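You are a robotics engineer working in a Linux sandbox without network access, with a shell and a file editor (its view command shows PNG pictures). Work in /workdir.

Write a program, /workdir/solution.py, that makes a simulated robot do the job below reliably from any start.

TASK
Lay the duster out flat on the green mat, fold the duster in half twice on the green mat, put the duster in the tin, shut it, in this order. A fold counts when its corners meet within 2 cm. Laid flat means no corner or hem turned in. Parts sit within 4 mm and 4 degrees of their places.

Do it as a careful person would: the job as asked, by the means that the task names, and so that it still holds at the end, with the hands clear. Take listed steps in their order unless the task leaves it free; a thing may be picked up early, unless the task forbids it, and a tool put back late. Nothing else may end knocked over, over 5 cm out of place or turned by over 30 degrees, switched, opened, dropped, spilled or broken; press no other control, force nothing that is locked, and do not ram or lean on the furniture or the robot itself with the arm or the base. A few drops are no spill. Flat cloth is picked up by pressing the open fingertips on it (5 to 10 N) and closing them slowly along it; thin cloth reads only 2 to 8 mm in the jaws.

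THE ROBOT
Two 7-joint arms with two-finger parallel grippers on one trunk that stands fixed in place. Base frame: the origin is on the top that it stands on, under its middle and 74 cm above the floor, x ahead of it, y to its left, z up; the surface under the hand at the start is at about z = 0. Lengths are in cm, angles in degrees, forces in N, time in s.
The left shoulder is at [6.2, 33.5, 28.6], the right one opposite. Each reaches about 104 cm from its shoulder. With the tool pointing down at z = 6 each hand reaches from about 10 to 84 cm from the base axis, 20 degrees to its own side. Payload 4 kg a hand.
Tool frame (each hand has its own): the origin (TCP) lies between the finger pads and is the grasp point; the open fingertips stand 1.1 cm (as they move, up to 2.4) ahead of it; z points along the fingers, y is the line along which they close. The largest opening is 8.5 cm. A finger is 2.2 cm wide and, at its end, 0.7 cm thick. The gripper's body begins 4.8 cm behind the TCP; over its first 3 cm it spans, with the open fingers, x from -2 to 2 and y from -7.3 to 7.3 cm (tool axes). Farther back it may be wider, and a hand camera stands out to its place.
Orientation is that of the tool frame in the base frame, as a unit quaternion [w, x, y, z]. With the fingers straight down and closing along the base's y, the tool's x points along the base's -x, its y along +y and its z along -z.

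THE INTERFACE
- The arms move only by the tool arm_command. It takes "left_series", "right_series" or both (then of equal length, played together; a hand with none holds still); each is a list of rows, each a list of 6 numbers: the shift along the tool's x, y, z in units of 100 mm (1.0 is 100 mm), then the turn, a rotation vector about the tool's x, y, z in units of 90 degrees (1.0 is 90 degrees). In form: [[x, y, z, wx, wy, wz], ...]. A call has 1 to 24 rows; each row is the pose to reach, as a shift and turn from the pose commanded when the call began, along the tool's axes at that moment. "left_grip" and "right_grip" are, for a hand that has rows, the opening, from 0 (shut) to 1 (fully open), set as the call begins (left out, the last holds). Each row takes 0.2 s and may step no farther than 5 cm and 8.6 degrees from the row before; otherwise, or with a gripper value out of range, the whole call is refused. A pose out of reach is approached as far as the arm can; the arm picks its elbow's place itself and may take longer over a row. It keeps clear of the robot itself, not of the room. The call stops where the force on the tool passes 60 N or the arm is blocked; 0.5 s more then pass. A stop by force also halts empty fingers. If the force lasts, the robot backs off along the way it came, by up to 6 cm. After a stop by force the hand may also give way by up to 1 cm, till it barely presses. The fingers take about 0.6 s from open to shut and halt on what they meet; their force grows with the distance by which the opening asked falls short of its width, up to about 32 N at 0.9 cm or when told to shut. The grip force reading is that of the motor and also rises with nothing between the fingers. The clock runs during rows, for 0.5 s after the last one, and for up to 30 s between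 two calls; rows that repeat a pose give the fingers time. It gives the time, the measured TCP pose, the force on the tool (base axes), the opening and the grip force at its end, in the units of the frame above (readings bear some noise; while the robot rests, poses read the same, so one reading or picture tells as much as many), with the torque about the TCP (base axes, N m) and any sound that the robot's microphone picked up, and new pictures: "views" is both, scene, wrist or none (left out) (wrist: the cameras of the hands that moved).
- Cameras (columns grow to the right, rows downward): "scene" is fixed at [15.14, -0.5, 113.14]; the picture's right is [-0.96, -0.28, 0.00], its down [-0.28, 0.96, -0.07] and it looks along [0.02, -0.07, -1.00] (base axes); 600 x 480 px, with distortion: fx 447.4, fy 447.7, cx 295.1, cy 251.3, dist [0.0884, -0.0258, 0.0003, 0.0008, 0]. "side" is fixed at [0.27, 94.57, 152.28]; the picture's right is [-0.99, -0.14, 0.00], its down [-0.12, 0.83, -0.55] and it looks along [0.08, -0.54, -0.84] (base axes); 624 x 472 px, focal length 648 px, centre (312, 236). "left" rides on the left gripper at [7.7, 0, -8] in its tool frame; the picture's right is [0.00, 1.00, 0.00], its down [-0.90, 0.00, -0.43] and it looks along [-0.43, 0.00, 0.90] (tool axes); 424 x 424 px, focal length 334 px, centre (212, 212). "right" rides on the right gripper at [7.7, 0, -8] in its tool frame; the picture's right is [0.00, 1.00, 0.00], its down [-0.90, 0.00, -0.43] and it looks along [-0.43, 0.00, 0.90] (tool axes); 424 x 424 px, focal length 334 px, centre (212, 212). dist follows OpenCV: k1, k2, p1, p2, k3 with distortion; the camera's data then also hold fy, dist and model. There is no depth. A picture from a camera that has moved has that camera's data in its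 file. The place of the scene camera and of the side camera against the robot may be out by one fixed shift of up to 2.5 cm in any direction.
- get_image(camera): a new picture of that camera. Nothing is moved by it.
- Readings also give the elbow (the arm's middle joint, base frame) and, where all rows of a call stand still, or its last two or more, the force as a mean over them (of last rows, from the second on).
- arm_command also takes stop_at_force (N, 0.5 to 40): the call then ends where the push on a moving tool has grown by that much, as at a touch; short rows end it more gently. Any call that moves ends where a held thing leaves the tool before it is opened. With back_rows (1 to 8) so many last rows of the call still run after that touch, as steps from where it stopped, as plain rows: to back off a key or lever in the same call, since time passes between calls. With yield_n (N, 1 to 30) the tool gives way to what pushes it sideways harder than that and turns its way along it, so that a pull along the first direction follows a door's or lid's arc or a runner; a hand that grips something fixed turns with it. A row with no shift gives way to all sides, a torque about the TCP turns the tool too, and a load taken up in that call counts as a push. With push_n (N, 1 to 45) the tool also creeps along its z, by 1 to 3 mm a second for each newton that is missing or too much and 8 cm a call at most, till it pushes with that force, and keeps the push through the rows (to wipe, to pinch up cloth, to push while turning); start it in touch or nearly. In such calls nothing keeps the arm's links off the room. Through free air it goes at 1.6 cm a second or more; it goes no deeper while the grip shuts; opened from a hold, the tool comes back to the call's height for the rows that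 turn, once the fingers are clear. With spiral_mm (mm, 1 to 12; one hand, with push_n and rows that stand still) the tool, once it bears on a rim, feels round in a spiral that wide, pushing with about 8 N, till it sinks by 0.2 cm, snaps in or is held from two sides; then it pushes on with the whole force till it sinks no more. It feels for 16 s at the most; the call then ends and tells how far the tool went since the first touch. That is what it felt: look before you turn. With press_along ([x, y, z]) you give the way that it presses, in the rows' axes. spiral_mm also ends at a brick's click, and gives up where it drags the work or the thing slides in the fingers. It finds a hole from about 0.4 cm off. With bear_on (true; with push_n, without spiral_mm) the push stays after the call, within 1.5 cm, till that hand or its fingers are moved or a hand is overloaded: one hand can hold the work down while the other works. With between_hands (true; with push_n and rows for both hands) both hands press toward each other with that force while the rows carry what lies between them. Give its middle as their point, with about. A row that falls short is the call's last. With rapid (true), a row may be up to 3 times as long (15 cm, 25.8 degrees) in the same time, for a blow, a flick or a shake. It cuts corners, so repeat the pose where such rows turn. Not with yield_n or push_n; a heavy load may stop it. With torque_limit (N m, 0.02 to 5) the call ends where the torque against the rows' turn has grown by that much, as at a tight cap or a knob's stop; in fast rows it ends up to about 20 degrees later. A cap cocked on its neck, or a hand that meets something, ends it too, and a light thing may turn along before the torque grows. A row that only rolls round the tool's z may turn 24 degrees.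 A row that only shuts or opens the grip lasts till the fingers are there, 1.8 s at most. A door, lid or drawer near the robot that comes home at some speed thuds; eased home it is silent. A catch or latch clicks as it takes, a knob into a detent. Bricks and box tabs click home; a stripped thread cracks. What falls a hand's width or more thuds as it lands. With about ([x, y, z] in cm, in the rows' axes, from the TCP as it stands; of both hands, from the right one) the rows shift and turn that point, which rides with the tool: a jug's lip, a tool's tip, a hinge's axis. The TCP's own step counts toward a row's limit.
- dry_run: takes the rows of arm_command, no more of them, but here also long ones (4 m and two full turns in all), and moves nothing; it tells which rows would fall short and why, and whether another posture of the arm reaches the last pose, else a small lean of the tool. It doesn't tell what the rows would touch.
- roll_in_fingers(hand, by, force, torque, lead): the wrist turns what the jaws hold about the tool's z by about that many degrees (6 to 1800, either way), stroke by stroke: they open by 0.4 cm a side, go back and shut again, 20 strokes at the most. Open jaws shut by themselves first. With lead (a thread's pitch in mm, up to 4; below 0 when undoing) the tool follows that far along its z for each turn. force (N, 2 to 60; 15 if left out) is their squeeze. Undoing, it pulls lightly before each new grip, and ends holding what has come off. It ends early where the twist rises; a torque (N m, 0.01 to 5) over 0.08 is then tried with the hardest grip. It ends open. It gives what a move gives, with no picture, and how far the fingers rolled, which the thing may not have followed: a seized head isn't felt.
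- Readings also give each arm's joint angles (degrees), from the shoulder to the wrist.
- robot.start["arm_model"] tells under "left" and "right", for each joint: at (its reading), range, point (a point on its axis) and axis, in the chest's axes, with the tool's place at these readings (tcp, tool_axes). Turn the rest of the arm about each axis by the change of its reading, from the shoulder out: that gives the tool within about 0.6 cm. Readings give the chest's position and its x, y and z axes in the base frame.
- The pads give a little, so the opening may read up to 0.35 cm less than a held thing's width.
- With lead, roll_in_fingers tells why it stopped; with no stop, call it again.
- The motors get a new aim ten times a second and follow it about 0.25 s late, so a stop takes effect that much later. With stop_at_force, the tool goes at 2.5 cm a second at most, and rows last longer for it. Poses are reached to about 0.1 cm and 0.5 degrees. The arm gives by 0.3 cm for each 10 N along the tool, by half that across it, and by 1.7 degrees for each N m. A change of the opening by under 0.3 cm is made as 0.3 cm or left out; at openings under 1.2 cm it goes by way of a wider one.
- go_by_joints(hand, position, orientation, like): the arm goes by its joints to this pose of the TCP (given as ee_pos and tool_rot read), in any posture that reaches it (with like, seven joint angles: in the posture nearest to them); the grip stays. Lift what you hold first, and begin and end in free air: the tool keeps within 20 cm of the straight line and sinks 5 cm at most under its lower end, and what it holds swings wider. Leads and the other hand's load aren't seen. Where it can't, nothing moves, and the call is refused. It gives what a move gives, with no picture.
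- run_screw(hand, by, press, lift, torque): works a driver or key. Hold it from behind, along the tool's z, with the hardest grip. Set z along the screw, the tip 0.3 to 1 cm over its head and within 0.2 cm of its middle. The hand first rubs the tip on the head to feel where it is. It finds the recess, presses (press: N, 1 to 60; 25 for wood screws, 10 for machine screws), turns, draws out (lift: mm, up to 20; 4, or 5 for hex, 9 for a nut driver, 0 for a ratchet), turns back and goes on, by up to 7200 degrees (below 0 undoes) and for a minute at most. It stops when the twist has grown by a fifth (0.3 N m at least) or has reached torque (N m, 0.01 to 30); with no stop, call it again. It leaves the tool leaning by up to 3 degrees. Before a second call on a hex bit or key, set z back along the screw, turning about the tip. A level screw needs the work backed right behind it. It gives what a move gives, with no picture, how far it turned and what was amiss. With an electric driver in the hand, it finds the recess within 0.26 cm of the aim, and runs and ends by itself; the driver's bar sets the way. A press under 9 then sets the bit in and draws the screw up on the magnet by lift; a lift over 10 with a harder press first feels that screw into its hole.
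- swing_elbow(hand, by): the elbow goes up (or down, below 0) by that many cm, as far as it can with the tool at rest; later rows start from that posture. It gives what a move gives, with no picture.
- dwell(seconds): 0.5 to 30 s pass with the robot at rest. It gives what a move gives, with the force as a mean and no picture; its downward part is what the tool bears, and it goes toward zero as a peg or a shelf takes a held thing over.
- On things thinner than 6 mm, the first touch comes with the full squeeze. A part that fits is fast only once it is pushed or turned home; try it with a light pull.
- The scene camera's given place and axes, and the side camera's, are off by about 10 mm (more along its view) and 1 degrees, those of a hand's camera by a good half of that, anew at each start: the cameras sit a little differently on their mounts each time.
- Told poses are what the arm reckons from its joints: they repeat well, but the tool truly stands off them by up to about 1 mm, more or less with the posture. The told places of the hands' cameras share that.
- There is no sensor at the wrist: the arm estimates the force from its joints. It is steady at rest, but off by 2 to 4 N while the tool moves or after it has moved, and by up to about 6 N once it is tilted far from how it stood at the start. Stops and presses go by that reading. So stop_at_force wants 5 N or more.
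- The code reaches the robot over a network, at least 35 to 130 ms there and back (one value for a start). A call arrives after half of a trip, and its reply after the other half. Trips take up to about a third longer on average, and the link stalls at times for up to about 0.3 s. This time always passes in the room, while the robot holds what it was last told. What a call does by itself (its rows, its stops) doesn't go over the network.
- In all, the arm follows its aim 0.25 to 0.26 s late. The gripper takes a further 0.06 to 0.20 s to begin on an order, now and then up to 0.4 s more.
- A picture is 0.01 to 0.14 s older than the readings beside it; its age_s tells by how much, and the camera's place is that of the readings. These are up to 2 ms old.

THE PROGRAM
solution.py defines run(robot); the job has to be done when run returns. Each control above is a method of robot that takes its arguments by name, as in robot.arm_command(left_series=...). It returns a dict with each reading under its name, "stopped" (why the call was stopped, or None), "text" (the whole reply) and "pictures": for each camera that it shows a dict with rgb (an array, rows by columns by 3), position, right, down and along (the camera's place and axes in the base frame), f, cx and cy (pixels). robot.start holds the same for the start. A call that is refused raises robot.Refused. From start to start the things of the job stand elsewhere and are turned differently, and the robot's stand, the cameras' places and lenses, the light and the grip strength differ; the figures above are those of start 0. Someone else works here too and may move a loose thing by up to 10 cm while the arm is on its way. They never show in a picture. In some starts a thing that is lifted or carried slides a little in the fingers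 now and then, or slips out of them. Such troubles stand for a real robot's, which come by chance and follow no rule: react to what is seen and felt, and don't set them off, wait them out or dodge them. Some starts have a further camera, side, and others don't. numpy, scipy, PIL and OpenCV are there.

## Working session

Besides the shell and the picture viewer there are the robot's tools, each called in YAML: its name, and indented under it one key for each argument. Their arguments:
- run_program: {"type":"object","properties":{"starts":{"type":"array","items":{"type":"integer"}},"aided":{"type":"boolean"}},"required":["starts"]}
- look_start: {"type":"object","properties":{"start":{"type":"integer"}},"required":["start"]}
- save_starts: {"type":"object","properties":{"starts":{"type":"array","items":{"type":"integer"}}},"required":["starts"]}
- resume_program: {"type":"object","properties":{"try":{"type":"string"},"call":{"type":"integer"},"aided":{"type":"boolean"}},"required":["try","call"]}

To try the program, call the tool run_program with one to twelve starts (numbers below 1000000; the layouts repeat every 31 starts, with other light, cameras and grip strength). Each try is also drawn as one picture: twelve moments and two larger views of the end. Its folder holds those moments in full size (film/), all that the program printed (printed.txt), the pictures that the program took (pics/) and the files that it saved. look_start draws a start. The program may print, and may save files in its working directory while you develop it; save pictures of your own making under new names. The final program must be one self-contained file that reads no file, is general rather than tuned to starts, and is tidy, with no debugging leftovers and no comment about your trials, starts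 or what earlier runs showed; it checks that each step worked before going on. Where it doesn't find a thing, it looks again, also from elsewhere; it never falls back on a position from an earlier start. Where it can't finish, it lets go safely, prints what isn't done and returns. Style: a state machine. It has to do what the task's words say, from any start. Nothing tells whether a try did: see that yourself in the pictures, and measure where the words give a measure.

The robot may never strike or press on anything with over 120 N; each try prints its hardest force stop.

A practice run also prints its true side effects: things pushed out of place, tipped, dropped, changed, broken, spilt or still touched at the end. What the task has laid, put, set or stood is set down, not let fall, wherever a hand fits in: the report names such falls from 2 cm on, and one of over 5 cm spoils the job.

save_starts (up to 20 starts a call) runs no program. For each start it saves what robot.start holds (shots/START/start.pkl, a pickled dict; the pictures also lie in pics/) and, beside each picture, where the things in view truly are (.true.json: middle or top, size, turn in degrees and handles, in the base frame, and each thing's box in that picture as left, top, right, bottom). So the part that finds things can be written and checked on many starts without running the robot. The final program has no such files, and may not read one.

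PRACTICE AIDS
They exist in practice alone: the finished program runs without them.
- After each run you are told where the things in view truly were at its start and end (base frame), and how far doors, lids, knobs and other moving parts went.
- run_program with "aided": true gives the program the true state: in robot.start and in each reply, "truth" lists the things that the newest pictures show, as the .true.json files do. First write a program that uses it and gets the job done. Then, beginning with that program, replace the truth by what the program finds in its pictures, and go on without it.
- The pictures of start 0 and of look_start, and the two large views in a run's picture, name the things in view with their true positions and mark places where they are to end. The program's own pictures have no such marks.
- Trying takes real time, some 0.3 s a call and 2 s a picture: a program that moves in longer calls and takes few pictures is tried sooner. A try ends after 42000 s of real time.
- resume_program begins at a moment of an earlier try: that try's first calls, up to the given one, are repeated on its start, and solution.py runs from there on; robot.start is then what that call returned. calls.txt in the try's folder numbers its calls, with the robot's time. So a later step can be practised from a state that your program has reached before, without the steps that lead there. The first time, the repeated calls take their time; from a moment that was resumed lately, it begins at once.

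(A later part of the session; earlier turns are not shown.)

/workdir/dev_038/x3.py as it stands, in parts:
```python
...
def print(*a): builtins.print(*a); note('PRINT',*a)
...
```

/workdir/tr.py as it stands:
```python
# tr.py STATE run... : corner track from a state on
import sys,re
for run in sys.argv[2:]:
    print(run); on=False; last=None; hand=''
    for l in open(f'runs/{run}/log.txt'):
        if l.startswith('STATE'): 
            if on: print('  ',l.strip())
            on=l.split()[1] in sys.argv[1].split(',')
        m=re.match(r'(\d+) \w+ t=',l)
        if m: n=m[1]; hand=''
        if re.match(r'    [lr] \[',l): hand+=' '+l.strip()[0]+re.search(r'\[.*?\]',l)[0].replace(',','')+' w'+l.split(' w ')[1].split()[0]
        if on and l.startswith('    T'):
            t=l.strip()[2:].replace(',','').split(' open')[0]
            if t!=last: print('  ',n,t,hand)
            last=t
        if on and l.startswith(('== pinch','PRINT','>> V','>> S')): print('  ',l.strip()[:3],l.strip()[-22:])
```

run_program:
  starts: [6,13,26,9,0,18,8,7,12,3,10,14]
  aided: true

```text
start 6: the program ran to its end; ended at 463 s after 210 calls; force stops 0; side effects: none; picture: runs/039_start6/film.png
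truly, at the start (base frame, cm): duster middle [9.7, -14.6, 1.7], its own corners [[7.0, -12.4, 0.1], [9.1, -23.9, 0.1], [10.9, -25.6, 0.1], [14.6, -5.8, 0.1]], 33% lying open; green mat top [15.0, 17.0, 0.2], turned -90.0 degrees; tin top [38.6, -15.1, 0.4], turned -76.0 degrees; tin middle [38.6, -15.1, 2.5], turned -76.0 degrees; tin lid middle [33.2, -42.3, 1.8], turned 5.0 degrees
truly, at the end (base frame, cm): duster middle [37.9, -15.8, 0.9], its own corners [[28.8, -12.7, 0.8], [29.4, -11.2, 0.5], [29.7, -12.6, 0.6], [30.3, -12.1, 0.5]], 27% lying open; green mat top [15.0, 17.0, 0.2], turned -90.0 degrees; tin top [38.6, -15.2, 0.4], turned -76.0 degrees; tin middle [38.6, -15.2, 2.5], turned -76.0 degrees; tin lid middle [33.2, -42.3, 1.8], turned 5.0 degrees; red battery cover middle [17.5, 64.0, 2.4], turned -90.0 degrees; inner frame middle [17.5, 64.0, 2.4], turned -90.0 degrees; red faceplate middle [17.5, 64.0, 1.9], turned -90.0 degrees; keypad phone leaflet middle [43.4, 64.0, 13.3], turned -90.0 degrees; new screen middle [24.0, 46.5, 1.3], turned -90.0 degrees; screen rest middle [23.5, 46.5, 0.6], turned -90.0 degrees; yellow scrap tray middle [8.0, 45.5, 1.3], turned -90.0 degrees
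ENOUGH

start 13: the program ran to its end; ended at 670 s after 335 calls; force stops 0; side effects: none; picture: runs/039_start13/film.png
truly, at the start (base frame, cm): duster middle [11.0, -14.7, 1.9], its own corners [[5.2, -12.3, 0.1], [7.0, -22.9, 2.4], [15.6, -25.1, 0.7], [14.3, -2.1, 0.1]], 37% lying open; green mat top [15.0, 17.0, 0.2], turned -90.0 degrees; tin top [45.9, -3.6, 0.4], turned 78.0 degrees; tin middle [45.9, -3.6, 2.5], turned 78.0 degrees; tin lid middle [37.1, -37.6, 1.8], turned 18.0 degrees
truly, at the end (base frame, cm): duster middle [47.3, -6.4, 1.8], its own corners [[43.4, 1.8, 0.5], [43.7, -1.2, 0.6], [43.4, -1.3, 0.5], [42.0, -0.4, 0.5]], 21% lying open; green mat top [15.0, 17.0, 0.2], turned -90.0 degrees; tin top [46.1, -3.4, 0.4], turned 78.0 degrees; tin middle [46.1, -3.4, 2.5], turned 78.0 degrees; tin lid middle [37.1, -37.6, 1.8], turned 18.0 degrees; red battery cover middle [17.5, 64.0, 2.4], turned -90.0 degrees; inner frame middle [17.5, 64.0, 2.4], turned -90.0 degrees; keypad phone leaflet middle [43.4, 64.0, 13.3], turned -90.0 degrees; new screen middle [24.0, 46.5, 1.3], turned -90.0 degrees; screen rest middle [23.5, 46.5, 0.6], turned -90.0 degrees; yellow scrap tray middle [8.0, 45.5, 1.3], turned -90.0 degrees
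ENOUGH

start 26: the program ran to its end; ended at 503 s after 238 calls; force stops 0; side effects: none; picture: runs/039_start26/film.png
truly, at the start (base frame, cm): duster middle [4.6, -17.1, 2.0], its own corners [[0.2, -12.2, 0.1], [1.0, -27.2, 0.1], [7.6, -26.9, 0.1], [11.6, -5.5, 0.2]], 34% lying open; green mat top [15.0, 17.0, 0.2], turned -90.0 degrees; tin top [37.7, -10.6, 0.4], turned 24.0 degrees; tin middle [37.7, -10.6, 2.5], turned 24.0 degrees; tin lid middle [35.0, -40.6, 1.8], turned 131.0 degrees
truly, at the end (base frame, cm): duster middle [37.6, -11.1, 1.2], its own corners [[29.2, -6.3, 1.5], [30.2, -6.3, 1.6], [28.5, -10.0, 1.2], [28.7, -10.6, 0.7]], 27% lying open; green mat top [15.0, 17.0, 0.2], turned -90.0 degrees; tin top [37.8, -10.6, 0.4], turned 24.0 degrees; tin middle [37.8, -10.6, 2.5], turned 24.0 degrees; tin lid middle [35.0, -40.6, 1.8], turned 131.0 degrees; red battery cover middle [17.5, 64.0, 2.4], turned -90.0 degrees; inner frame middle [17.5, 64.0, 2.4], turned -90.0 degrees; keypad phone leaflet middle [43.4, 64.0, 13.3], turned -90.0 degrees; new screen middle [24.0, 46.5, 1.3], turned -90.0 degrees; screen rest middle [23.5, 46.5, 0.6], turned -90.0 degrees; yellow scrap tray middle [8.0, 45.5, 1.3], turned -90.0 degrees
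ENOUGH

start 9: the program ran to its end; ended at 505 s after 223 calls; force stops 0; side effects: none; picture: runs/039_start9/film.png
truly, at the start (base frame, cm): duster middle [10.0, -14.5, 1.8], its own corners [[5.1, -11.8, 0.1], [12.5, -23.7, 0.1], [12.6, -24.7, 0.1], [13.1, -2.9, 0.3]], 33% lying open; green mat top [15.0, 17.0, 0.2], turned -90.0 degrees; tin top [43.8, -10.2, 0.4], turned -142.0 degrees; tin middle [43.8, -10.2, 2.5], turned -142.0 degrees; tin lid middle [36.9, -37.2, 1.8], turned -91.0 degrees
truly, at the end (base frame, cm): duster middle [47.7, -11.8, 1.5], its own corners [[38.3, -12.4, 0.5], [38.6, -10.9, 0.5], [39.3, -12.3, 0.5], [45.4, -12.7, 0.5]], 24% lying open; green mat top [15.0, 17.0, 0.2], turned -90.0 degrees; tin top [43.8, -10.2, 0.4], turned -142.0 degrees; tin middle [43.8, -10.2, 2.5], turned -142.0 degrees; tin lid middle [36.9, -37.2, 1.8], turned -91.0 degrees; keypad phone leaflet middle [43.4, 64.0, 13.3], turned -90.0 degrees; new screen middle [24.0, 46.5, 1.3], turned -90.0 degrees; screen rest middle [23.5, 46.5, 0.6], turned -90.0 degrees; yellow scrap tray middle [8.0, 45.5, 1.3], turned -90.0 degrees
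ENOUGH

start 0: the program ran to its end; ended at 416 s after 198 calls; force stops 0; side effects: none; picture: runs/039_start0/film.png
truly, at the start (base frame, cm): duster middle [10.2, -13.2, 2.0], its own corners [[6.0, -10.5, 0.1], [10.5, -23.5, 0.1], [14.7, -23.5, 0.1], [12.4, -1.9, 0.3]], 33% lying open; green mat top [15.0, 17.0, 0.2], turned -90.0 degrees; tin top [44.9, -7.2, 0.4], turned 54.0 degrees; tin middle [44.9, -7.2, 2.5], turned 54.0 degrees; tin lid middle [33.5, -42.2, 1.8], turned 7.0 degrees
truly, at the end (base frame, cm): duster middle [47.4, -10.8, 0.9], its own corners [[37.9, -12.2, 1.6], [37.7, -10.6, 1.2], [38.8, -11.9, 1.4], [39.8, -11.9, 1.1]], 28% lying open; green mat top [15.0, 17.0, 0.2], turned -90.0 degrees; tin top [46.5, -9.7, 0.4], turned 53.0 degrees; tin middle [46.5, -9.7, 2.5], turned 53.0 degrees; tin lid middle [33.5, -42.2, 1.8], turned 7.0 degrees; red battery cover middle [17.5, 64.0, 2.4], turned -90.0 degrees; keypad phone leaflet middle [43.4, 64.0, 13.3], turned -90.0 degrees; new screen middle [24.0, 46.5, 1.3], turned -90.0 degrees; screen rest middle [23.5, 46.5, 0.6], turned -90.0 degrees; yellow scrap tray middle [8.0, 45.5, 1.3], turned -90.0 degrees
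ENOUGH

start 18: the program ran to its end; ended at 474 s after 211 calls; force stops 0; side effects: none; picture: runs/039_start18/film.png
truly, at the start (base frame, cm): duster middle [5.9, -16.4, 1.6], its own corners [[1.4, -11.7, 0.1], [3.3, -25.5, 0.5], [10.5, -27.0, 2.5], [10.3, -3.1, 0.1]], 38% lying open; green mat top [15.0, 17.0, 0.2], turned -90.0 degrees; tin top [48.5, 1.0, 0.4], turned -90.0 degrees; tin middle [48.5, 1.0, 2.5], turned -90.0 degrees; tin lid middle [31.1, -39.0, 1.8], turned -119.0 degrees
truly, at the end (base frame, cm): duster middle [50.8, -1.4, 1.2], its own corners [[43.8, 5.9, 1.3], [44.8, 7.3, 0.5], [45.1, 4.4, 0.5], [44.8, 3.0, 0.5]], 28% lying open; green mat top [15.0, 17.0, 0.2], turned -90.0 degrees; tin top [48.7, 1.1, 0.4], turned -90.0 degrees; tin middle [48.7, 1.1, 2.5], turned -90.0 degrees; tin lid middle [31.1, -39.0, 1.8], turned -119.0 degrees; red battery cover middle [17.5, 64.0, 2.4], turned -90.0 degrees; inner frame middle [17.5, 64.0, 2.4], turned -90.0 degrees; keypad phone leaflet middle [43.4, 64.0, 13.3], turned -90.0 degrees; new screen middle [24.0, 46.5, 1.3], turned -90.0 degrees; screen rest middle [23.5, 46.5, 0.6], turned -90.0 degrees; yellow scrap tray middle [8.0, 45.5, 1.3], turned -90.0 degrees
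ENOUGH

start 8: the program ran to its end; ended at 422 s after 199 calls; force stops 0; side effects: none; picture: runs/039_start8/film.png
truly, at the start (base frame, cm): duster middle [9.6, -16.4, 2.0], its own corners [[4.8, -12.3, 0.2], [8.7, -26.4, 0.5], [11.3, -25.2, 2.4], [14.7, -4.0, 0.2]], 33% lying open; green mat top [15.0, 17.0, 0.2], turned -90.0 degrees; tin top [34.8, -1.2, 0.6], turned 165.0 degrees; tin middle [34.8, -1.2, 2.7], turned 165.0 degrees; tin lid middle [37.7, -36.8, 1.8], turned -156.0 degrees
truly, at the end (base frame, cm): duster middle [34.8, -2.9, 1.2], its own corners [[28.5, 4.9, 1.0], [30.5, 5.7, 1.3], [29.6, 4.0, 0.8], [31.9, 5.0, 0.8]], 27% lying open; green mat top [15.0, 17.0, 0.2], turned -90.0 degrees; tin top [34.9, -1.2, 0.6], turned 166.0 degrees; tin middle [35.0, -1.2, 2.7], turned 166.0 degrees; tin lid middle [37.7, -36.8, 1.8], turned -156.0 degrees; keypad phone leaflet middle [43.4, 64.0, 13.3], turned -90.0 degrees; new screen middle [24.0, 46.5, 1.3], turned -90.0 degrees; screen rest middle [23.5, 46.5, 0.6], turned -90.0 degrees; yellow scrap tray middle [8.0, 45.5, 1.3], turned -90.0 degrees
ENOUGH

start 7: the program ran to its end; ended at 477 s after 223 calls; force stops 0; side effects: none; picture: runs/039_start7/film.png
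truly, at the start (base frame, cm): duster middle [9.1, -15.8, 1.7], its own corners [[3.7, -15.0, 0.1], [9.0, -26.4, 0.1], [13.0, -25.5, 0.3], [14.0, -2.2, 0.5]], 38% lying open; green mat top [15.0, 17.0, 0.2], turned -90.0 degrees; tin top [48.3, -1.7, 0.4], turned 23.0 degrees; tin middle [48.3, -1.7, 2.5], turned 23.0 degrees; tin lid middle [38.9, -34.9, 1.8], turned 36.0 degrees
truly, at the end (base frame, cm): duster middle [51.3, -3.6, 1.4], its own corners [[41.7, -1.0, 0.5], [42.2, 1.1, 0.5], [43.4, -1.5, 0.5], [43.9, -2.3, 0.5]], 26% lying open; green mat top [15.0, 17.0, 0.2], turned -90.0 degrees; tin top [48.3, -1.6, 0.4], turned 23.0 degrees; tin middle [48.3, -1.6, 2.5], turned 23.0 degrees; tin lid middle [38.9, -34.9, 1.8], turned 36.0 degrees; red battery cover middle [17.5, 64.0, 2.4], turned -90.0 degrees; inner frame middle [17.5, 64.0, 2.4], turned -90.0 degrees; keypad phone leaflet middle [43.4, 64.0, 13.3], turned -90.0 degrees; new screen middle [24.0, 46.5, 1.3], turned -90.0 degrees; screen rest middle [23.5, 46.5, 0.6], turned -90.0 degrees; yellow scrap tray middle [8.0, 45.5, 1.3], turned -90.0 degrees
ENOUGH

start 12: the program ran to its end; ended at 458 s after 211 calls; force stops 0; side effects: none; picture: runs/039_start12/film.png
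truly, at the start (base frame, cm): duster middle [9.6, -16.7, 1.7], its own corners [[4.2, -14.1, 0.1], [10.2, -26.0, 0.5], [14.6, -26.5, 0.1], [15.7, -4.3, 0.1]], 40% lying open; green mat top [15.0, 17.0, 0.2], turned -90.0 degrees; tin top [46.4, -12.5, 0.4], turned 16.0 degrees; tin middle [46.4, -12.5, 2.5], turned 16.0 degrees; tin lid middle [38.1, -39.3, 1.8], turned 62.0 degrees
truly, at the end (base frame, cm): duster middle [46.7, -13.8, 0.9], its own corners [[38.3, -9.3, 0.5], [39.1, -7.7, 0.5], [38.8, -10.2, 0.7], [38.9, -9.7, 0.5]], 27% lying open; green mat top [15.0, 17.0, 0.2], turned -90.0 degrees; tin top [46.6, -12.6, 0.4], turned 15.0 degrees; tin middle [46.6, -12.6, 2.5], turned 15.0 degrees; tin lid middle [38.1, -39.3, 1.8], turned 62.0 degrees; keypad phone leaflet middle [43.4, 64.0, 13.3], turned -90.0 degrees; new screen middle [24.0, 46.5, 1.3], turned -90.0 degrees; screen rest middle [23.5, 46.5, 0.6], turned -90.0 degrees; yellow scrap tray middle [8.0, 45.5, 1.3], turned -90.0 degrees
ENOUGH

start 3: the program ran to its end; ended at 525 s after 252 calls; force stops 0; side effects: none; picture: runs/039_start3/film.png
truly, at the start (base frame, cm): duster middle [9.8, -16.3, 1.7], its own corners [[6.0, -12.4, 0.1], [7.4, -27.2, 0.3], [13.6, -26.5, 0.1], [16.1, -3.4, 0.2]], 40% lying open; green mat top [15.0, 17.0, 0.2], turned -90.0 degrees; tin top [40.0, -9.5, 0.4], turned 107.0 degrees; tin middle [40.0, -9.5, 2.5], turned 107.0 degrees; tin lid middle [31.8, -34.5, 1.8], turned 77.0 degrees
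truly, at the end (base frame, cm): duster middle [42.9, -11.5, 1.9], its own corners [[34.6, -8.4, 0.6], [35.3, -5.8, 0.6], [35.9, -8.8, 0.6], [39.8, -11.7, 0.6]], 24% lying open; green mat top [15.0, 17.0, 0.2], turned -90.0 degrees; tin top [40.1, -9.4, 0.5], turned 106.0 degrees; tin middle [40.1, -9.4, 2.6], turned 106.0 degrees; tin lid middle [31.8, -34.5, 1.8], turned 77.0 degrees; keypad phone leaflet middle [43.4, 64.0, 13.3], turned -90.0 degrees; new screen middle [24.0, 46.5, 1.3], turned -90.0 degrees; screen rest middle [23.5, 46.5, 0.6], turned -90.0 degrees; yellow scrap tray middle [8.0, 45.5, 1.3], turned -90.0 degrees
ENOUGH

start 10: the program ran to its end; ended at 416 s after 197 calls; force stops 0; side effects: none; picture: runs/039_start10/film.png
truly, at the start (base frame, cm): duster middle [7.4, -15.2, 1.6], its own corners [[7.5, -13.6, 0.1], [4.7, -24.4, 0.4], [7.4, -26.1, 0.1], [15.8, -4.5, 0.1]], 36% lying open; green mat top [15.0, 17.0, 0.2], turned -90.0 degrees; tin top [42.0, -10.4, 0.4], turned 20.0 degrees; tin middle [42.0, -10.4, 2.5], turned 20.0 degrees; tin lid middle [32.5, -38.0, 1.8], turned -82.0 degrees
truly, at the end (base frame, cm): duster middle [41.6, -11.7, 0.9], its own corners [[32.5, -8.7, 0.9], [33.0, -7.1, 0.6], [32.9, -10.3, 0.7], [33.1, -9.5, 0.7]], 27% lying open; green mat top [15.0, 17.0, 0.2], turned -90.0 degrees; tin top [42.1, -10.5, 0.4], turned 20.0 degrees; tin middle [42.1, -10.5, 2.5], turned 20.0 degrees; tin lid middle [32.5, -38.0, 1.8], turned -82.0 degrees; keypad phone leaflet middle [43.4, 64.0, 13.3], turned -90.0 degrees; new screen middle [24.0, 46.5, 1.3], turned -90.0 degrees; screen rest middle [23.5, 46.5, 0.6], turned -90.0 degrees; yellow scrap tray middle [8.0,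 45.5, 1.3], turned -90.0 degrees
ENOUGH

start 14: the program ran to its end; ended at 463 s after 213 calls; force stops 0; side effects: none; picture: runs/039_start14/film.png
truly, at the start (base frame, cm): duster middle [11.2, -17.8, 1.9], its own corners [[6.4, -14.6, 0.1], [10.1, -27.7, 0.6], [17.0, -27.5, 0.2], [15.0, -5.8, 0.2]], 35% lying open; green mat top [15.0, 17.0, 0.2], turned -90.0 degrees; tin top [42.4, -2.8, 0.5], turned -135.0 degrees; tin middle [42.5, -2.8, 2.6], turned -135.0 degrees; tin lid middle [23.4, -43.1, 1.8], turned 97.0 degrees
truly, at the end (base frame, cm): duster middle [45.6, -3.2, 1.3], its own corners [[35.3, -3.4, 1.0], [35.4, -1.0, 0.7], [37.3, -3.2, 0.6], [38.4, -4.1, 0.6]], 29% lying open; green mat top [15.0, 17.0, 0.2], turned -90.0 degrees; tin top [42.6, -2.8, 0.5], turned -135.0 degrees; tin middle [42.6, -2.9, 2.6], turned -135.0 degrees; tin lid middle [23.4, -43.1, 1.8], turned 97.0 degrees; red battery cover middle [17.5, 64.0, 2.4], turned -90.0 degrees; inner frame middle [17.5, 64.0, 2.4], turned -90.0 degrees; keypad phone leaflet middle [43.4, 64.0, 13.3], turned -90.0 degrees; new screen middle [24.0, 46.5, 1.3], turned -90.0 degrees; screen rest middle [23.5, 46.5, 0.6], turned -90.0 degrees; yellow scrap tray middle [8.0, 45.5, 1.3], turned -90.0 degrees
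ENOUGH
```

```bash
cd /workdir; python3 t18.py 039 | grep -v "V aside" | awk '/^runs/{printf "\n%s",substr($0,10);next}{gsub(/^ +/,""); printf " | %s",$0}' | sed 's/z\[[^]]*\]//g; s/pinch  //g'; echo; grep -h "V aside" runs/039_start{6,13,26,9,0,18,8,7,12,3,10,14}/log.txt | uniq | tr '\n' ';'
```

```text
start0 | flat@99 0.98  | f1@126 [0.4 1. ] | True w0.96 | check_folds@159 max2.4 xy2.4  top2.2 | S0 | True w0.72 | check_tin@196 max2.5 xy2.5  top2.3
start3 | flat@101 0.97  | f1@128 [0.7 1. ] | True w0.24 | check_folds@161 max2.5 xy2.5  top2.2 | S2 | True w0.24 | True w0.2 | True w0.4 | scooped 0.32 w2.4 | check_tin@248 max7.4 xy7.4  top6.5
start6 | flat@109 0.99  | f1@136 [0.8 1.3] | True w0.99 | check_folds@169 max2.3 xy2.3  top2.0 | S0 | True w1.09 | check_tin@208 max1.6 xy1.6  top2.8
start7 | flat@99 0.98  | f1@126 [0.5 0.8] | True w0.23 | check_folds@159 max2.5 xy2.5  top2.1 | S2 | True w0.23 | True w0.27 | scooped 0.39 w2.42 | check_tin@221 max3.8 xy3.8  top4.6
start8 | flat@100 0.98  | f1@127 [0.6 0.9] | True w0.25 | check_folds@160 max2.1 xy2.0  top2.1 | S0 | True w0.65 | check_tin@197 max3.4 xy3.4  top3.0
start9 | flat@112 0.98  | f1@139 [0.8 0.8] | True w0.24 | check_folds@172 max2.4 xy2.4  top2.0 | S2 | True w0.49 | scooped 0.32 w2.4 | check_tin@221 max7.1 xy7.1  top4.8
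start10 | flat@98 0.98  | f1@125 [0.4 0.5] | True w0.25 | check_folds@158 max2.7 xy2.7  top2.1 | S0 | True w0.68 | check_tin@195 max3.2 xy3.2  top2.3
start12 | flat@112 0.98  | f1@139 [0.6 1.1] | True w0.25 | check_folds@172 max2.3 xy2.3  top2.1 | S0 | True w0.6 | check_tin@209 max2.5 xy2.5  top2.3
start13 | flat@210 0.98  | f1@237 [0.7 0.8] | True w0.92 | check_folds@273 max2.6 xy2.6  top2.2 | S2 | True w0.24 | True w0.52 | scooped 0.36 w2.44
start14 | flat@101 0.98  | f1@128 [0.9 0.9] | True w0.24 | check_folds@161 max2.8 xy2.8  top1.8 | S2 | True w0.32 | scooped 0.35 w2.45 | check_tin@211 max4.3 xy4.3  top3.7
start18 | flat@100 0.98  | f1@127 [0.9 1. ] | True w0.24 | check_folds@160 max2.4 xy2.4  top2.1 | S2 | True w0.32 | scooped 0.4 w2.4 | check_tin@209 max4.3 xy4.3  top3.6
start26 | flat@137 0.99  | f1@164 [0.6 2.1] | True w0.2 | check_folds@199 max3.9 xy3.9  top2.8 | S0 | True w0.59 | check_tin@236 max4.6 xy4.6  top3.4
>> V aside 10.0 layers 0.25;>> V aside 10.0 layers 0.21;>> V aside 9.0 layers 0.25;>> V aside 10.0 layers 0.21;>> V aside 10.0 layers 0.25;>> V aside 9.0 layers 0.25;>> V aside 9.0 layers 0.21;>> V aside 10.0 layers 0.25;>> V aside 9.0 layers 0.21;>> V aside 9.0 layers 0.25;
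```

```bash
cd /workdir; python3 tr.py fold_twice,check_folds 039_start0 039_start10 039_start26 039_start14 | cut -c1-170 | grep -v STATE
```

```text
039_start0
   130 [[17.7 1.2 0.7] [17.8 1.2 1.1] [18.2 28.8 1.8] [18.5 28.0 1.2]] top 1.9  r[25.04 9.77 37.83] w8.48
   142 [[17.7 1.3 0.8] [18.1 1.2 1.0] [18.2 28.8 1.8] [18.6 28.0 1.2]] top 2.2  l[29.1 3.21 2.87] w0.96
   143 [[17.7 1.3 0.8] [18.1 1.2 1.1] [18.2 28.8 1.8] [18.6 28.0 1.2]] top 2.6  l[28.99 3.28 3.3] w0.96
   ==  0 7.50 180.13] -> True
   144 [[18.1 1.3 1.0] [19.2 1.0 1.2] [18.2 28.7 1.9] [18.6 27.9 1.2]] top 9.0  l[28.96 5.38 9.04] w0.96
   145 [[18.1 1.3 1.0] [19.2 1.0 1.2] [18.2 28.7 1.9] [18.6 27.9 1.2]] top 8.9  r[25.0 0.19 4.74] w7.0
   146 [[18.1 1.3 1.0] [19.2 1.0 1.2] [18.2 28.7 1.9] [18.6 28.0 1.2]] top 8.9  r[25.13 4.69 4.79] w7.0
   147 [[17.2 2.3 2.2] [18.3 2.6 3.3] [18.2 28.7 1.9] [18.6 27.9 1.2]] top 4.4  l[30.43 4.43 4.5] w0.96 r[21.81 5.42 4.84] w7.0
   148 [[17.3 2.4 2.4] [18.5 2.5 3.5] [18.2 28.7 1.9] [18.6 27.9 1.2]] top 4.4  r[22.0 4.26 4.3] w4.48
   149 [[17.2 2.4 2.3] [18.4 2.7 3.6] [18.2 28.7 1.9] [18.6 27.9 1.2]] top 4.4  r[21.91 3.38 3.75] w2.48
   150 [[17.3 2.3 2.3] [18.4 2.6 3.6] [18.2 28.7 1.9] [18.6 27.9 1.2]] top 3.6  l[30.45 4.4 4.52] w2.44
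   152 [[17.5 2.3 2.6] [18.6 2.3 3.6] [18.2 28.7 1.9] [18.6 27.9 1.2]] top 3.6  r[21.96 2.91 3.34] w1.2
   153 [[17.6 2.2 2.6] [18.8 2.3 3.7] [18.2 28.7 1.9] [18.6 27.9 1.2]] top 3.7  r[22.08 2.56 2.98] w0.24
   157 [[17.4 26.9 4.3] [18.6 27.8 4.6] [18.1 28.3 2.0] [18.6 28.0 1.2]] top 4.7  r[21.95 27.11 4.11] w0.24
   158 [[17.7 29.1 3.7] [18.9 29.3 4.0] [18.1 28.5 2.0] [18.5 28.1 1.2]] top 4.1  r[21.97 27.1 4.17] w3.44
   161 [[17.2 29.7 1.7] [18.2 30.5 1.2] [18.0 28.7 1.6] [18.5 28.1 1.1]] top 2.2  r[19.49 20.45 37.81] w8.48
039_start10
   129 [[17.5 1.4 0.3] [17.7 1.5 0.6] [17.8 29.0 1.1] [17.7 29.2 0.6]] top 1.8  r[25.12 9.94 37.83] w8.47
   141 [[17.6 1.3 0.3] [18.2 1.2 0.5] [18.0 28.7 1.1] [17.8 29.1 0.6]] top 1.8  l[28.88 3.3 2.8] w0.25
   142 [[17.6 1.3 0.3] [18.2 1.2 0.5] [17.9 28.7 1.1] [17.8 29.1 0.6]] top 2.2  l[28.78 3.44 3.28] w0.25
   ==  0 7.50 179.66] -> True
   143 [[19.1 1.4 0.3] [19.9 1.2 0.6] [18.0 28.7 1.2] [17.8 29.1 0.6]] top 8.8  l[28.95 5.66 8.96] w0.25
   146 [[18.0 1.7 1.2] [19.1 1.5 2.3] [17.9 28.5 1.2] [17.8 29.1 0.6]] top 4.4  l[30.38 4.42 4.52] w0.25 r[22.74 5.68 4.8] w6.99
   147 [[17.9 2.0 2.0] [19.0 1.7 2.7] [17.9 28.5 1.2] [17.8 29.1 0.6]] top 4.4  r[22.87 4.41 4.35] w4.48
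   148 [[18.0 2.1 2.1] [18.9 1.8 2.9] [17.9 28.5 1.2] [17.8 29.1 0.6]] top 4.4  r[22.8 3.6 3.73] w2.49
   149 [[18.0 2.1 2.1] [19.0 1.6 2.8] [17.9 28.5 1.2] [17.8 29.1 0.6]] top 3.6  l[30.39 4.42 4.51] w2.43
   151 [[18.2 2.1 2.2] [19.2 1.6 2.9] [17.9 28.5 1.2] [17.8 29.1 0.6]] top 3.7  r[22.97 3.17 3.29] w1.2
   152 [[18.1 2.1 2.2] [19.0 1.8 3.5] [17.9 28.5 1.2] [17.8 29.1 0.6]] top 3.7  r[22.92 2.82 2.99] w0.25
   156 [[18.2 28.1 4.1] [19.1 28.3 5.1] [17.8 28.7 0.7] [17.8 29.1 0.6]] top 5.2  r[22.9 27.13 4.16] w0.25
   157 [[18.0 29.1 3.5] [19.0 29.5 4.4] [17.8 28.7 0.7] [17.8 29.1 0.6]] top 4.4  r[22.9 27.14 4.16] w3.44
   160 [[17.6 30.0 0.9] [18.6 31.3 0.3] [17.8 28.7 0.5] [17.7 29.1 0.4]] top 2.1  r[19.49 20.78 37.76] w8.47
039_start26
   170 [[17.6 1.3 0.6] [18.1 3.3 0.8] [17.6 29.1 1.1] [17.5 28.8 0.6]] top 3.2  r[25.06 9.94 37.78] w8.51
   182 [[17.8 1.0 0.3] [18.3 3.1 0.5] [17.6 29.0 1.1] [17.5 28.7 0.6]] top 3.9  l[27.39 3.34 2.73] w0.23
   183 [[17.8 1.0 0.3] [18.3 3.1 0.5] [17.6 29.0 1.1] [17.5 28.7 0.6]] top 4.3  l[27.39 3.41 3.16] w0.2
   ==  0 7.50 179.08] -> True
   184 [[22.5 1.1 0.3] [21.4 3.1 2.6] [17.4 28.3 1.1] [17.3 28.0 0.5]] top 8.6  l[28.52 5.59 8.92] w0.2
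   186 [[22.5 1.1 0.3] [20.0 5.8 3.0] [17.4 28.3 1.1] [17.3 28.0 0.5]] top 8.6  r[24.65 4.91 4.72] w7.0
   187 [[19.6 1.3 4.3] [20.2 4.2 2.8] [17.4 28.1 1.1] [17.3 27.9 0.5]] top 4.3  l[30.0 4.51 4.43] w0.2 r[22.41 5.71 4.85] w7.0
   188 [[19.6 1.5 4.2] [20.2 4.3 2.6] [17.4 28.1 1.1] [17.3 27.9 0.5]] top 4.2  r[22.49 4.6 4.31] w4.52
   189 [[19.7 1.4 4.3] [20.2 4.2 2.7] [17.4 28.1 1.1] [17.3 27.9 0.5]] top 4.3  r[22.56 3.63 3.75] w2.48
   190 [[19.7 1.5 4.2] [20.2 4.2 2.6] [17.4 28.1 1.1] [17.3 27.9 0.5]] top 4.2  l[30.0 4.52 4.45] w2.41
   192 [[19.6 1.5 4.1] [20.0 4.2 2.5] [17.4 28.1 1.1] [17.3 27.9 0.5]] top 4.1  r[22.47 3.24 3.29] w1.19
   193 [[19.7 1.4 4.1] [20.0 3.8 2.1] [17.4 28.1 1.1] [17.3 27.9 0.5]] top 4.1  r[22.55 2.83 2.95] w0.36
   197 [[20.1 27.6 6.2] [20.4 27.1 3.2] [17.4 28.2 1.0] [17.3 27.9 0.6]] top 6.2  r[22.84 27.27 4.24] w0.36
   198 [[19.1 30.1 2.7] [19.5 28.2 0.8] [17.4 28.2 0.9] [17.3 27.9 0.6]] top 4.0  r[22.86 27.24 4.22] w3.43
   201 [[19.3 31.3 0.6] [19.6 28.6 0.7] [17.4 28.2 0.8] [17.3 27.9 0.6]] top 2.8  r[19.27 20.81 37.82] w8.51
039_start14
   132 [[17.8 1.2 0.3] [18.0 0.9 1.1] [17.8 28.6 1.1] [17.9 28.9 0.3]] top 1.7  r[25.16 10.04 37.83] w8.47
   144 [[17.8 1.2 0.4] [18.5 0.7 1.0] [17.8 28.5 1.1] [17.9 28.9 0.3]] top 1.9  l[29.16 3.17 2.86] w0.24
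   145 [[17.8 1.2 0.4] [18.4 0.7 1.0] [17.8 28.5 1.1] [17.9 28.9 0.3]] top 2.5  l[29.15 3.19 3.36] w0.24
   ==  0 7.50 179.92] -> True
   146 [[18.0 1.2 0.5] [19.5 0.7 1.3] [17.8 28.4 1.2] [17.9 28.8 0.3]] top 8.8  l[29.0 5.38 8.97] w0.24
   149 [[17.7 1.5 1.4] [19.1 1.4 2.6] [17.8 28.3 1.2] [17.9 28.8 0.3]] top 4.3  l[30.6 4.25 4.54] w0.24 r[22.8 5.5 4.88] w7.0
   150 [[17.7 1.5 1.5] [19.1 1.2 2.6] [17.8 28.3 1.2] [17.9 28.8 0.3]] top 4.3  r[23.04 4.18 4.38] w4.48
   151 [[17.7 1.4 1.3] [19.1 1.2 2.5] [17.8 28.3 1.2] [17.9 28.8 0.3]] top 4.3  r[23.0 3.38 3.68] w2.48
   152 [[17.7 1.4 1.2] [19.1 1.2 2.5] [17.8 28.3 1.2] [17.9 28.8 0.3]] top 3.6  l[30.58 4.27 4.55] w2.45
   154 [[17.7 1.4 1.4] [19.1 1.1 2.6] [17.8 28.3 1.2] [17.9 28.8 0.3]] top 3.7  r[23.08 2.82 3.32] w1.19
   155 [[17.7 1.6 1.6] [18.8 2.1 3.7] [17.8 28.3 1.2] [17.9 28.8 0.3]] top 3.7  r[23.06 2.64 2.96] w0.24
   159 [[17.4 27.0 4.4] [19.0 28.3 4.9] [17.8 28.5 0.7] [17.9 28.9 0.3]] top 5.1  r[23.07 26.86 4.23] w0.24
   160 [[17.5 28.9 3.5] [19.1 29.5 4.2] [17.8 28.5 0.6] [17.9 28.9 0.3]] top 4.3  r[23.12 26.85 4.24] w3.43
   165 [[17.2 29.8 0.7] [18.8 31.1 0.3] [17.8 28.5 0.5] [17.9 28.9 0.3]] top 1.8  r[19.55 20.48 37.85] w8.5
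```

```bash
cd /workdir; cat > t19.py <<'EOF'
# corner offsets (against the mean of the two lowest layers) per stage
import sys,glob,re,ast,numpy as np
np.set_printoptions(precision=1,suppress=True,floatmode='fixed',sign=' ')
for d in sorted(glob.glob(f'runs/{sys.argv[1]}_start*'),key=lambda s:int(s.split('start')[-1])):
    st=None; out=[]; order=None; pend=False; S=''; yaw=None
    for l in open(d+'/log.txt'):
        if l.startswith('STATE'): st=l.split()[1]; pend=True
        if l.startswith('>> V aside') and not S: S=l.split()[3]+'/'+l.split()[5]
        if l.startswith('>> S'): S+=' '+l[3:].strip()
        if l.startswith('    B tin ['): tin=np.array(ast.literal_eval(l[l.index('['):l.index(']')+1])); ty=float(l.split(']')[1].split()[0])
        if l.startswith('    T'):
            T=np.array(ast.literal_eval(l[6:l.index(' top')]))
            if st=='fold_once' and order is None and T[:,0].max()>25: pass
            if st=='spread' or (st=='fold_once' and False): F=T
            if pend and st=='fold_twice':
                near=np.argsort(T[:,1])[:2]; far=np.argsort(T[:,1])[2:]
                o=[near[np.argmin(T[near,2])],near[np.argmax(T[near,2])],far[np.argmax(T[far,2])],far[np.argmin(T[far,2])]]
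                order=o; out.append('f1 '+str((T[o[1]]-T[o[0]])[:2])+str((T[o[2]]-T[o[3]])[:2])); pend=False
            if pend and st in('check_folds','check_tin') and order:
                pend=False; P=T[order]; D=np.linalg.norm(P[:,None]-P,axis=-1).max(); R=P-P[3]
                if st=='check_tin':
                    c=P[:,:2].mean(0)-tin[:2]; a=np.degrees(np.arctan2(c[1],c[0]))-135; a=ty+90*round((a-ty)/90); a=np.radians(a)
                    R[:,:2]=R[:,:2]@np.array([[np.cos(a),-np.sin(a)],[np.sin(a),np.cos(a)]]); b=(P[3,:2]-tin[:2])@np.array([[np.cos(a),-np.sin(a)],[np.sin(a),np.cos(a)]])
                out.append(f'{st[6:9]} {D:.1f} '+''.join(str(r[:2]) for r in R[:3])+(f' z{R[:3,2].max():.1f}' if st!='check_tin' else ' at'+str(b)))
    print(d[14:].ljust(3),S.ljust(12),' | '.join(out))
EOF
python3 t19.py 039; python3 t19.py 038; python3 tr.py stow,check_tin 039_start8 039_start10 039_start18 039_start9| cut -c1-150 | grep -v STATE
```

```text
0   10.0/0.21 S0 f1 [ 0.1  0.0][-0.3  0.8] | fol 2.4 [-1.3  1.6][-0.3  2.4][-0.5  0.6] z0.6 | tin 2.5 [-1.4  1.3][-0.2  2.5][-0.6  0.8] at[-5.8  4.0]
3   10.0/0.25 S2 f1 [ 0.2 -0.4][-0.1 -0.4] | fol 2.5 [-0.6  0.2][ 0.8  1.7][-0.2 -0.6] z0.2 | tin 7.4 [-4.1  4.6][-2.7  6.9][-2.9  3.9] at[-0.9 -2.1]
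6   10.0/0.25 S0 f1 [ 0.1 -0.1][-1.0  0.2] | fol 2.3 [-0.5  1.5][ 0.6  2.2][ 0.0  0.2] z0.4 | tin 1.6 [-1.6 -0.2][-0.7  1.1][-0.7 -0.3] at[-7.3  5.0]
7   9.0/0.21 S2  f1 [ 0.2 -0.2][-0.1 -0.1] | fol 2.5 [-0.8  0.7][ 0.6  2.1][-0.2 -0.3] z0.2 | tin 3.8 [-1.5  2.1][-0.2  3.8][-0.1  0.9] at[-4.3  1.1]
8   9.0/0.25 S0  f1 [ 0.0  0.6][ 0.3 -0.3] | fol 2.1 [-0.8  0.6][ 0.5  1.4][ 0.1 -0.6] z0.7 | tin 3.4 [-3.3 -0.9][-1.5  0.3][-2.0 -1.5] at[-4.5  5.3]
9   9.0/0.25 S2  f1 [ 0.4 -0.4][ 0.0  0.0] | fol 2.4 [-0.3  0.3][ 1.0  1.8][-0.1 -0.3] z0.2 | tin 7.1 [-5.4  4.6][-4.3  5.6][-4.6  4.1] at[-0.3 -3.0]
10  9.0/0.21 S0  f1 [ 0.2  0.1][ 0.1 -0.2] | fol 2.7 [-0.1  0.9][ 0.9  2.2][ 0.1 -0.4] z0.5 | tin 3.2 [-0.3  1.0][ 0.7  2.3][-0.5 -0.7] at[-8.1  4.0]
12  10.0/0.25 S0 f1 [ 0.1 -0.2][ 0.3 -0.3] | fol 2.3 [-0.6  0.2][ 0.8  1.7][ 0.0 -0.5] z0.2 | tin 2.5 [-0.5  0.5][ 0.7  1.9][-0.2 -0.5] at[-6.7  4.8]
13  10.0/0.21 S2 f1 [ 0.0 -0.4][ 0.2 -0.5] | fol 2.6 [-0.8 -0.2][ 0.7  1.9][ 0.1 -0.5] z0.2
14  9.0/0.25 S2  f1 [ 0.2 -0.3][-0.1 -0.3] | fol 2.8 [-0.7  0.9][ 0.9  2.2][-0.1 -0.4] z0.4 | tin 4.3 [-1.7  2.7][ 0.1  4.3][-0.1  1.4] at[-3.8  2.1]
18  10.0/0.25 S2 f1 [ 0.2 -0.1][-0.1 -0.2] | fol 2.4 [-0.4  0.9][ 0.7  1.9][-0.1 -0.4] z0.8 | tin 4.3 [-1.0  2.9][ 0.0  4.3][ 0.3  1.4] at[-3.9  1.9]
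26  9.0/0.25 S0  f1 [ 0.5  2.0][ 0.1  0.3] | fol 3.9 [ 2.0  3.4][ 2.3  0.7][ 0.1  0.3] z0.2 | tin 4.6 [ 2.2  3.7][ 3.1  3.3][ 0.1  0.6] at[-8.3  3.7]
0    S1          f1 [ 0.1 -0.3][-0.4  0.7] | fol 4.3 [-1.0 -0.1][ 3.2 -0.5][-0.2  0.7] z0.5 | tin 2.3 [-0.9 -0.1][ 0.5  1.7][-0.7 -0.1] at[-6.8  5.0]
3    S0          f1 [-0.1 -0.5][-0.2 -0.3] | fol 1.6 [ 0.9 -1.2][-0.1  0.0][-0.3 -0.2] z0.9 | tin 1.5 [ 0.5 -1.3][ 0.6  0.2][-0.2 -0.0] at[-6.8  6.2] | tin 1.6 [ 0.3 -1.3][ 0.5  0.2][-0.2 -0.0] at[-6.7  6.3]
6                f1 [ 0.3 -0.1][-0.1  0.3] | f1 [-0.2  0.0][-0.1  0.2]
7    S0          f1 [ 0.0  0.1][ 0.0  0.1] | fol 1.6 [ 0.6 -1.3][-0.4 -0.8][-0.1  0.1] z0.8 | tin 2.5 [-0.8 -2.4][ 0.1 -1.4][-0.3 -0.3] at[-7.8  6.6]
8    S0          f1 [ 0.2  0.0][ 0.5 -0.2] | fol 2.5 [-0.9 -1.1][ 1.5 -0.4][ 0.3 -0.1] z0.9 | tin 2.7 [-1.4 -2.1][ 0.1 -1.4][-0.4 -0.3] at[-6.5  7.5]
9                f1 [ 0.2 -0.7][ 0.0  0.0] | f1 [ 0.0  0.0][-0.1 -0.6]
10   S2          f1 [ 0.2  0.2][ 0.2 -0.3] | fol 2.0 [-0.1 -1.5][-0.4 -1.4][ 0.0 -0.3] z1.3 | tin 1.6 [ 0.0 -0.9][-0.0 -0.4][ 0.0  0.4] at[-5.7  4.7]
12   S0          f1 [ 0.0 -0.4][ 0.1 -0.2] | fol 1.9 [ 0.3 -1.8][-0.3 -1.4][-0.1 -0.2] z0.4 | tin 2.7 [-0.2 -2.6][ 0.0 -1.4][-0.0 -0.1] at[-7.1  5.9]
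13               f1 [ 0.1  0.4][ 0.6 -0.2] | f1 [ 0.0  0.6][ 0.6 -0.2]
14   S1          f1 [ 0.1  0.0][ 0.0  0.0] | fol 1.3 [-0.3 -1.2][-1.0 -0.1][-0.2  0.0] z0.5 | tin 1.2 [-0.3 -1.0][-0.2  0.2][-0.3  0.1] at[-6.7  6.7]
18   S2          f1 [ 0.2 -0.3][ 0.0 -0.1] | fol 3.4 [ 0.9 -0.1][ 0.6  1.8][-0.2 -0.3] z2.8 | tin 4.3 [-0.7  4.3][-1.7  3.1][-0.9  1.4] at[-3.0  1.5] | tin 4.3 [-0.7  4.3][-1.7  3.1][-0.9  1.4] at[-3.0  1.5]
26               f1 [ 0.0  0.1][ 0.1 -0.4] | f1 [ 0.5  0.1][ 0.0 -0.6]
039_start8
   176 [[16.6 29.6 0.7] [17.9 30.4 1.0] [17.5 28.4 0.5] [17.4 29.0 0.3]] top 2.1  r[22.51 18.25 37.82] w8.53
   >>  >> S0
   180 [[16.6 29.5 0.7] [17.9 30.4 1.0] [17.5 28.4 0.5] [17.4 29.0 0.3]] top 2.1  r[24.08 17.67 2.52] w5.26
   189 [[16.5 29.4 0.6] [17.9 30.5 0.8] [17.5 28.5 0.5] [17.4 28.9 0.3]] top 2.9  r[24.21 19.73 2.83] w0.68
   190 [[16.5 29.6 0.6] [17.9 30.7 0.9] [17.5 28.6 0.5] [17.4 28.9 0.3]] top 3.3  r[24.15 19.87 3.21] w0.65
   ==  0 10.00 92.45] -> True
   191 [[16.5 25.3 9.8] [17.8 24.2 8.2] [18.2 22.2 9.2] [20.0 20.4 7.9]] top 21.3  r[24.02 23.08 21.31] w0.61
   192 [[30.5 8.1 9.7] [30.7 6.0 8.3] [30.4 4.8 9.3] [31.8 0.2 7.7]] top 21.4  r[35.88 2.7 21.3] w0.43
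   193 [[30.4 8.0 9.7] [30.7 5.9 8.3] [30.4 4.7 9.3] [31.8 -0.1 7.8]] top 21.4  r[35.87 2.7 21.29] w0.43
   194 [[33.7 19.5 5.9] [33.5 17.1 4.4] [33.2 15.7 5.3] [34.9 11.8 3.4]] top 17.4  r[38.64 13.37 17.27] w0.43
   195 [[28.4 4.9 1.1] [30.3 5.8 1.3] [29.4 4.0 0.8] [31.7 5.1 0.8]] top 4.3  r[34.42 -3.98 4.13] w0.43
   196 [[28.6 5.0 1.0] [30.5 5.8 1.3] [29.6 4.0 0.8] [31.9 5.0 0.7]] top 4.6  r[34.05 -5.14 4.19] w2.84
   199 [[28.5 4.9 1.0] [30.5 5.7 1.3] [29.6 4.0 0.8] [31.9 5.0 0.8]] top 3.0  r[30.26 0.11 26.84] w8.53
   PRI PRINT ENOUGH
039_start10
   174 [[17.6 30.0 0.9] [18.6 31.3 0.3] [17.8 28.7 0.5] [17.7 29.1 0.4]] top 2.1  r[19.24 22.03 37.78] w8.51
   >>  >> S0
   187 [[17.4 29.9 1.3] [18.5 31.3 0.3] [17.9 29.0 0.6] [17.7 29.1 0.5]] top 3.0  r[24.37 19.86 2.85] w0.76
   188 [[17.4 29.9 1.2] [18.5 31.3 0.3] [17.8 29.0 0.6] [17.7 29.1 0.5]] top 3.5  r[24.45 19.95 3.38] w0.68
   ==  0 10.00 88.96] -> True
   189 [[17.3 25.7 9.6] [18.3 25.0 7.9] [17.3 24.2 9.9] [17.5 23.0 8.9]] top 21.5  r[24.4 23.09 21.37] w0.65
   190 [[33.2 -7.6 9.6] [34.4 -7.9 7.9] [33.5 -8.7 10.0] [34.3 -9.9 9.0]] top 21.4  r[40.8 -6.71 21.3] w0.65
   191 [[33.2 -6.9 9.6] [34.4 -7.2 7.9] [33.6 -8.2 10.0] [34.3 -9.4 8.9]] top 21.4  r[40.8 -6.67 21.31] w0.65
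   192 [[29.1 4.2 5.6] [30.3 3.9 3.9] [29.5 2.7 6.0] [30.3 1.7 4.8]] top 17.3  r[36.97 3.6 17.16] w0.65
   193 [[32.9 -8.8 0.9] [33.3 -7.2 0.6] [33.3 -10.4 0.8] [33.5 -9.6 0.7]] top 5.2  r[43.24 -12.92 4.07] w0.65
   194 [[32.5 -8.7 0.9] [33.0 -7.1 0.6] [32.9 -10.3 0.7] [33.1 -9.5 0.7]] top 3.5  r[43.48 -14.1 4.14] w3.04
   197 [[32.5 -8.7 0.9] [33.0 -7.1 0.6] [32.9 -10.3 0.7] [33.1 -9.5 0.7]] top 2.3  r[37.38 -11.68 26.84] w8.51
   PRI PRINT ENOUGH
039_start18
   176 [[17.5 29.9 1.1] [18.6 30.9 0.3] [17.8 28.6 0.4] [17.9 29.0 0.3]] top 2.1  r[24.32 17.99 37.98] w8.51
   >>  >> S2
   188 [[17.9 29.5 1.1] [19.4 30.9 0.3] [18.1 28.6 0.5] [18.1 28.9 0.3]] top 3.1  l[28.96 18.11 3.09] w0.32
   189 [[17.9 29.5 1.1] [19.4 30.9 0.3] [18.1 28.6 0.5] [18.1 28.9 0.3]] top 3.3  l[28.92 18.15 3.52] w0.32
   ==  0 7.50 179.40] -> True
   190 [[18.1 29.0 1.1] [19.4 30.5 0.3] [18.3 28.0 0.5] [18.2 28.3 0.3]] top 7.9  l[29.13 20.63 8.51] w0.32
   191 [[18.1 29.0 1.2] [19.4 30.5 0.3] [18.3 28.0 0.5] [18.2 28.3 0.3]] top 7.9  r[25.07 15.2 4.73] w7.01
   193 [[18.2 29.0 1.2] [19.5 30.4 0.3] [18.4 28.0 0.5] [18.4 28.2 0.3]] top 4.9  l[30.62 19.35 4.51] w0.32 r[23.84 20.44 4.85] w7.01
   194 [[18.2 29.0 1.2] [19.5 30.4 0.3] [18.4 27.9 0.5] [18.4 28.2 0.3]] top 4.9  r[24.03 19.27 4.38] w4.51
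   195 [[18.2 29.0 1.2] [19.5 30.4 0.3] [18.4 27.9 0.5] [18.4 28.2 0.3]] top 4.7  r[24.09 18.47 3.69] w2.53
   196 [[18.2 29.0 1.1] [19.5 30.4 0.3] [18.4 27.9 0.5] [18.4 28.2 0.3]] top 4.6  l[30.62 19.31 4.5] w2.4
   199 [[18.2 28.9 1.2] [19.5 30.4 0.3] [18.4 28.0 0.5] [18.4 28.2 0.3]] top 4.6  r[24.06 17.6 3.05] w0.4
   ==  = pinch -> scooped 0.4
   203 [[20.6 23.6 8.4] [21.7 22.2 6.7] [20.6 21.3 8.7] [21.0 20.2 8.7]] top 23.1  r[23.47 22.2 21.33] w0.4
   204 [[46.2 6.5 8.1] [47.2 5.1 6.5] [45.9 4.5 8.5] [46.1 3.6 8.5]] top 22.8  r[48.97 5.12 21.1] w0.4
   205 [[46.2 6.6 8.1] [47.2 5.1 6.5] [45.9 4.5 8.5] [46.2 3.3 8.6]] top 22.9  r[48.95 5.12 21.15] w0.4
   206 [[46.0 18.5 4.7] [47.1 16.8 2.7] [45.9 15.6 4.6] [46.0 14.8 4.6]] top 19.0  r[48.92 15.45 17.25] w0.4
   207 [[43.8 6.0 1.2] [44.9 7.4 0.5] [45.1 4.6 0.5] [44.9 3.1 0.5]] top 6.2  r[48.93 -2.56 3.88] w0.4
   208 [[43.8 5.8 1.3] [44.8 7.2 0.5] [45.1 4.4 0.5] [44.9 3.0 0.5]] top 5.4  r[48.89 -3.79 4.24] w2.8
   211 [[43.8 5.9 1.3] [44.8 7.3 0.5] [45.1 4.4 0.5] [44.8 3.0 0.5]] top 3.6  r[43.84 1.15 26.82] w8.51
   PRI PRINT ENOUGH
039_start9
   188 [[17.8 29.3 0.3] [19.1 30.8 0.3] [18.0 28.7 0.6] [18.1 29.0 0.4]] top 2.0  r[28.27 19.42 37.84] w8.53
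   >>  >> S2
   200 [[18.2 28.5 0.4] [19.6 30.0 0.3] [18.3 28.0 0.6] [18.2 28.3 0.4]] top 2.7  l[29.06 17.72 3.08] w0.68
   201 [[18.2 28.5 0.4] [19.6 30.0 0.3] [18.3 28.0 0.6] [18.3 28.3 0.4]] top 3.1  l[29.02 17.7 3.5] w0.49
   ==  0 7.50 177.54] -> True
   202 [[18.3 28.1 0.3] [19.6 29.5 0.3] [18.4 27.4 0.6] [18.3 27.8 0.4]] top 8.2  l[29.27 20.37 8.43] w0.27
   205 [[18.4 27.8 0.3] [19.7 29.2 0.3] [18.5 27.1 0.6] [18.4 27.5 0.4]] top 5.9  l[30.72 18.91 4.53] w0.27 r[24.14 20.29 4.78] w7.05
   206 [[18.4 27.7 0.3] [19.7 29.2 0.3] [18.5 27.0 0.6] [18.4 27.4 0.4]] top 5.9  r[24.15 19.02 4.37] w4.51
   207 [[18.4 27.7 0.3] [19.7 29.2 0.3] [18.5 27.1 0.6] [18.4 27.4 0.4]] top 5.9  r[24.09 18.28 3.79] w2.51
   208 [[18.4 27.7 0.3] [19.7 29.2 0.3] [18.5 27.1 0.6] [18.4 27.4 0.4]] top 5.1  l[30.66 18.85 4.54] w2.4
   210 [[18.4 27.7 0.3] [19.7 29.2 0.3] [18.5 27.1 0.6] [18.4 27.4 0.4]] top 5.0  r[24.2 17.72 3.25] w1.27
   211 [[18.3 27.5 0.5] [19.6 28.8 0.5] [18.5 27.0 0.5] [18.4 27.4 0.4]] top 4.6  r[24.09 17.43 3.01] w0.32
   ==   pinch -> scooped 0.32
   215 [[19.6 22.3 9.9] [21.4 21.8 8.4] [20.4 21.5 9.7] [20.6 20.4 9.4]] top 23.4  r[23.58 22.07 21.28] w0.32
   216 [[37.7 -8.6 9.9] [39.4 -8.1 8.3] [38.7 -8.9 9.7] [39.5 -9.7 9.3]] top 23.4  r[41.58 -7.0 21.21] w0.32
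   217 [[37.8 -8.7 9.8] [39.4 -8.2 8.3] [38.8 -8.9 9.7] [39.6 -9.7 9.3]] top 23.3  r[41.58 -6.97 21.19] w0.32
   218 [[31.6 -0.7 5.9] [33.1 0.0 4.3] [32.4 -0.7 5.7] [33.2 -1.5 5.4]] top 19.4  r[35.19 1.27 17.22] w0.32
   219 [[38.3 -12.2 0.5] [38.5 -10.4 0.5] [39.2 -11.8 0.5] [45.3 -12.3 0.5]] top 6.5  r[46.11 -12.86 4.15] w0.32
   220 [[38.3 -12.4 0.5] [38.6 -10.9 0.5] [39.4 -12.3 0.5] [45.5 -12.6 0.5]] top 6.3  r[46.8 -13.94 4.23] w2.73
   223 [[38.3 -12.4 0.5] [38.6 -10.9 0.5] [39.3 -12.3 0.5] [45.4 -12.7 0.5]] top 4.8  r[40.43 -13.54 26.88] w8.48
   PRI PRINT ENOUGH
```

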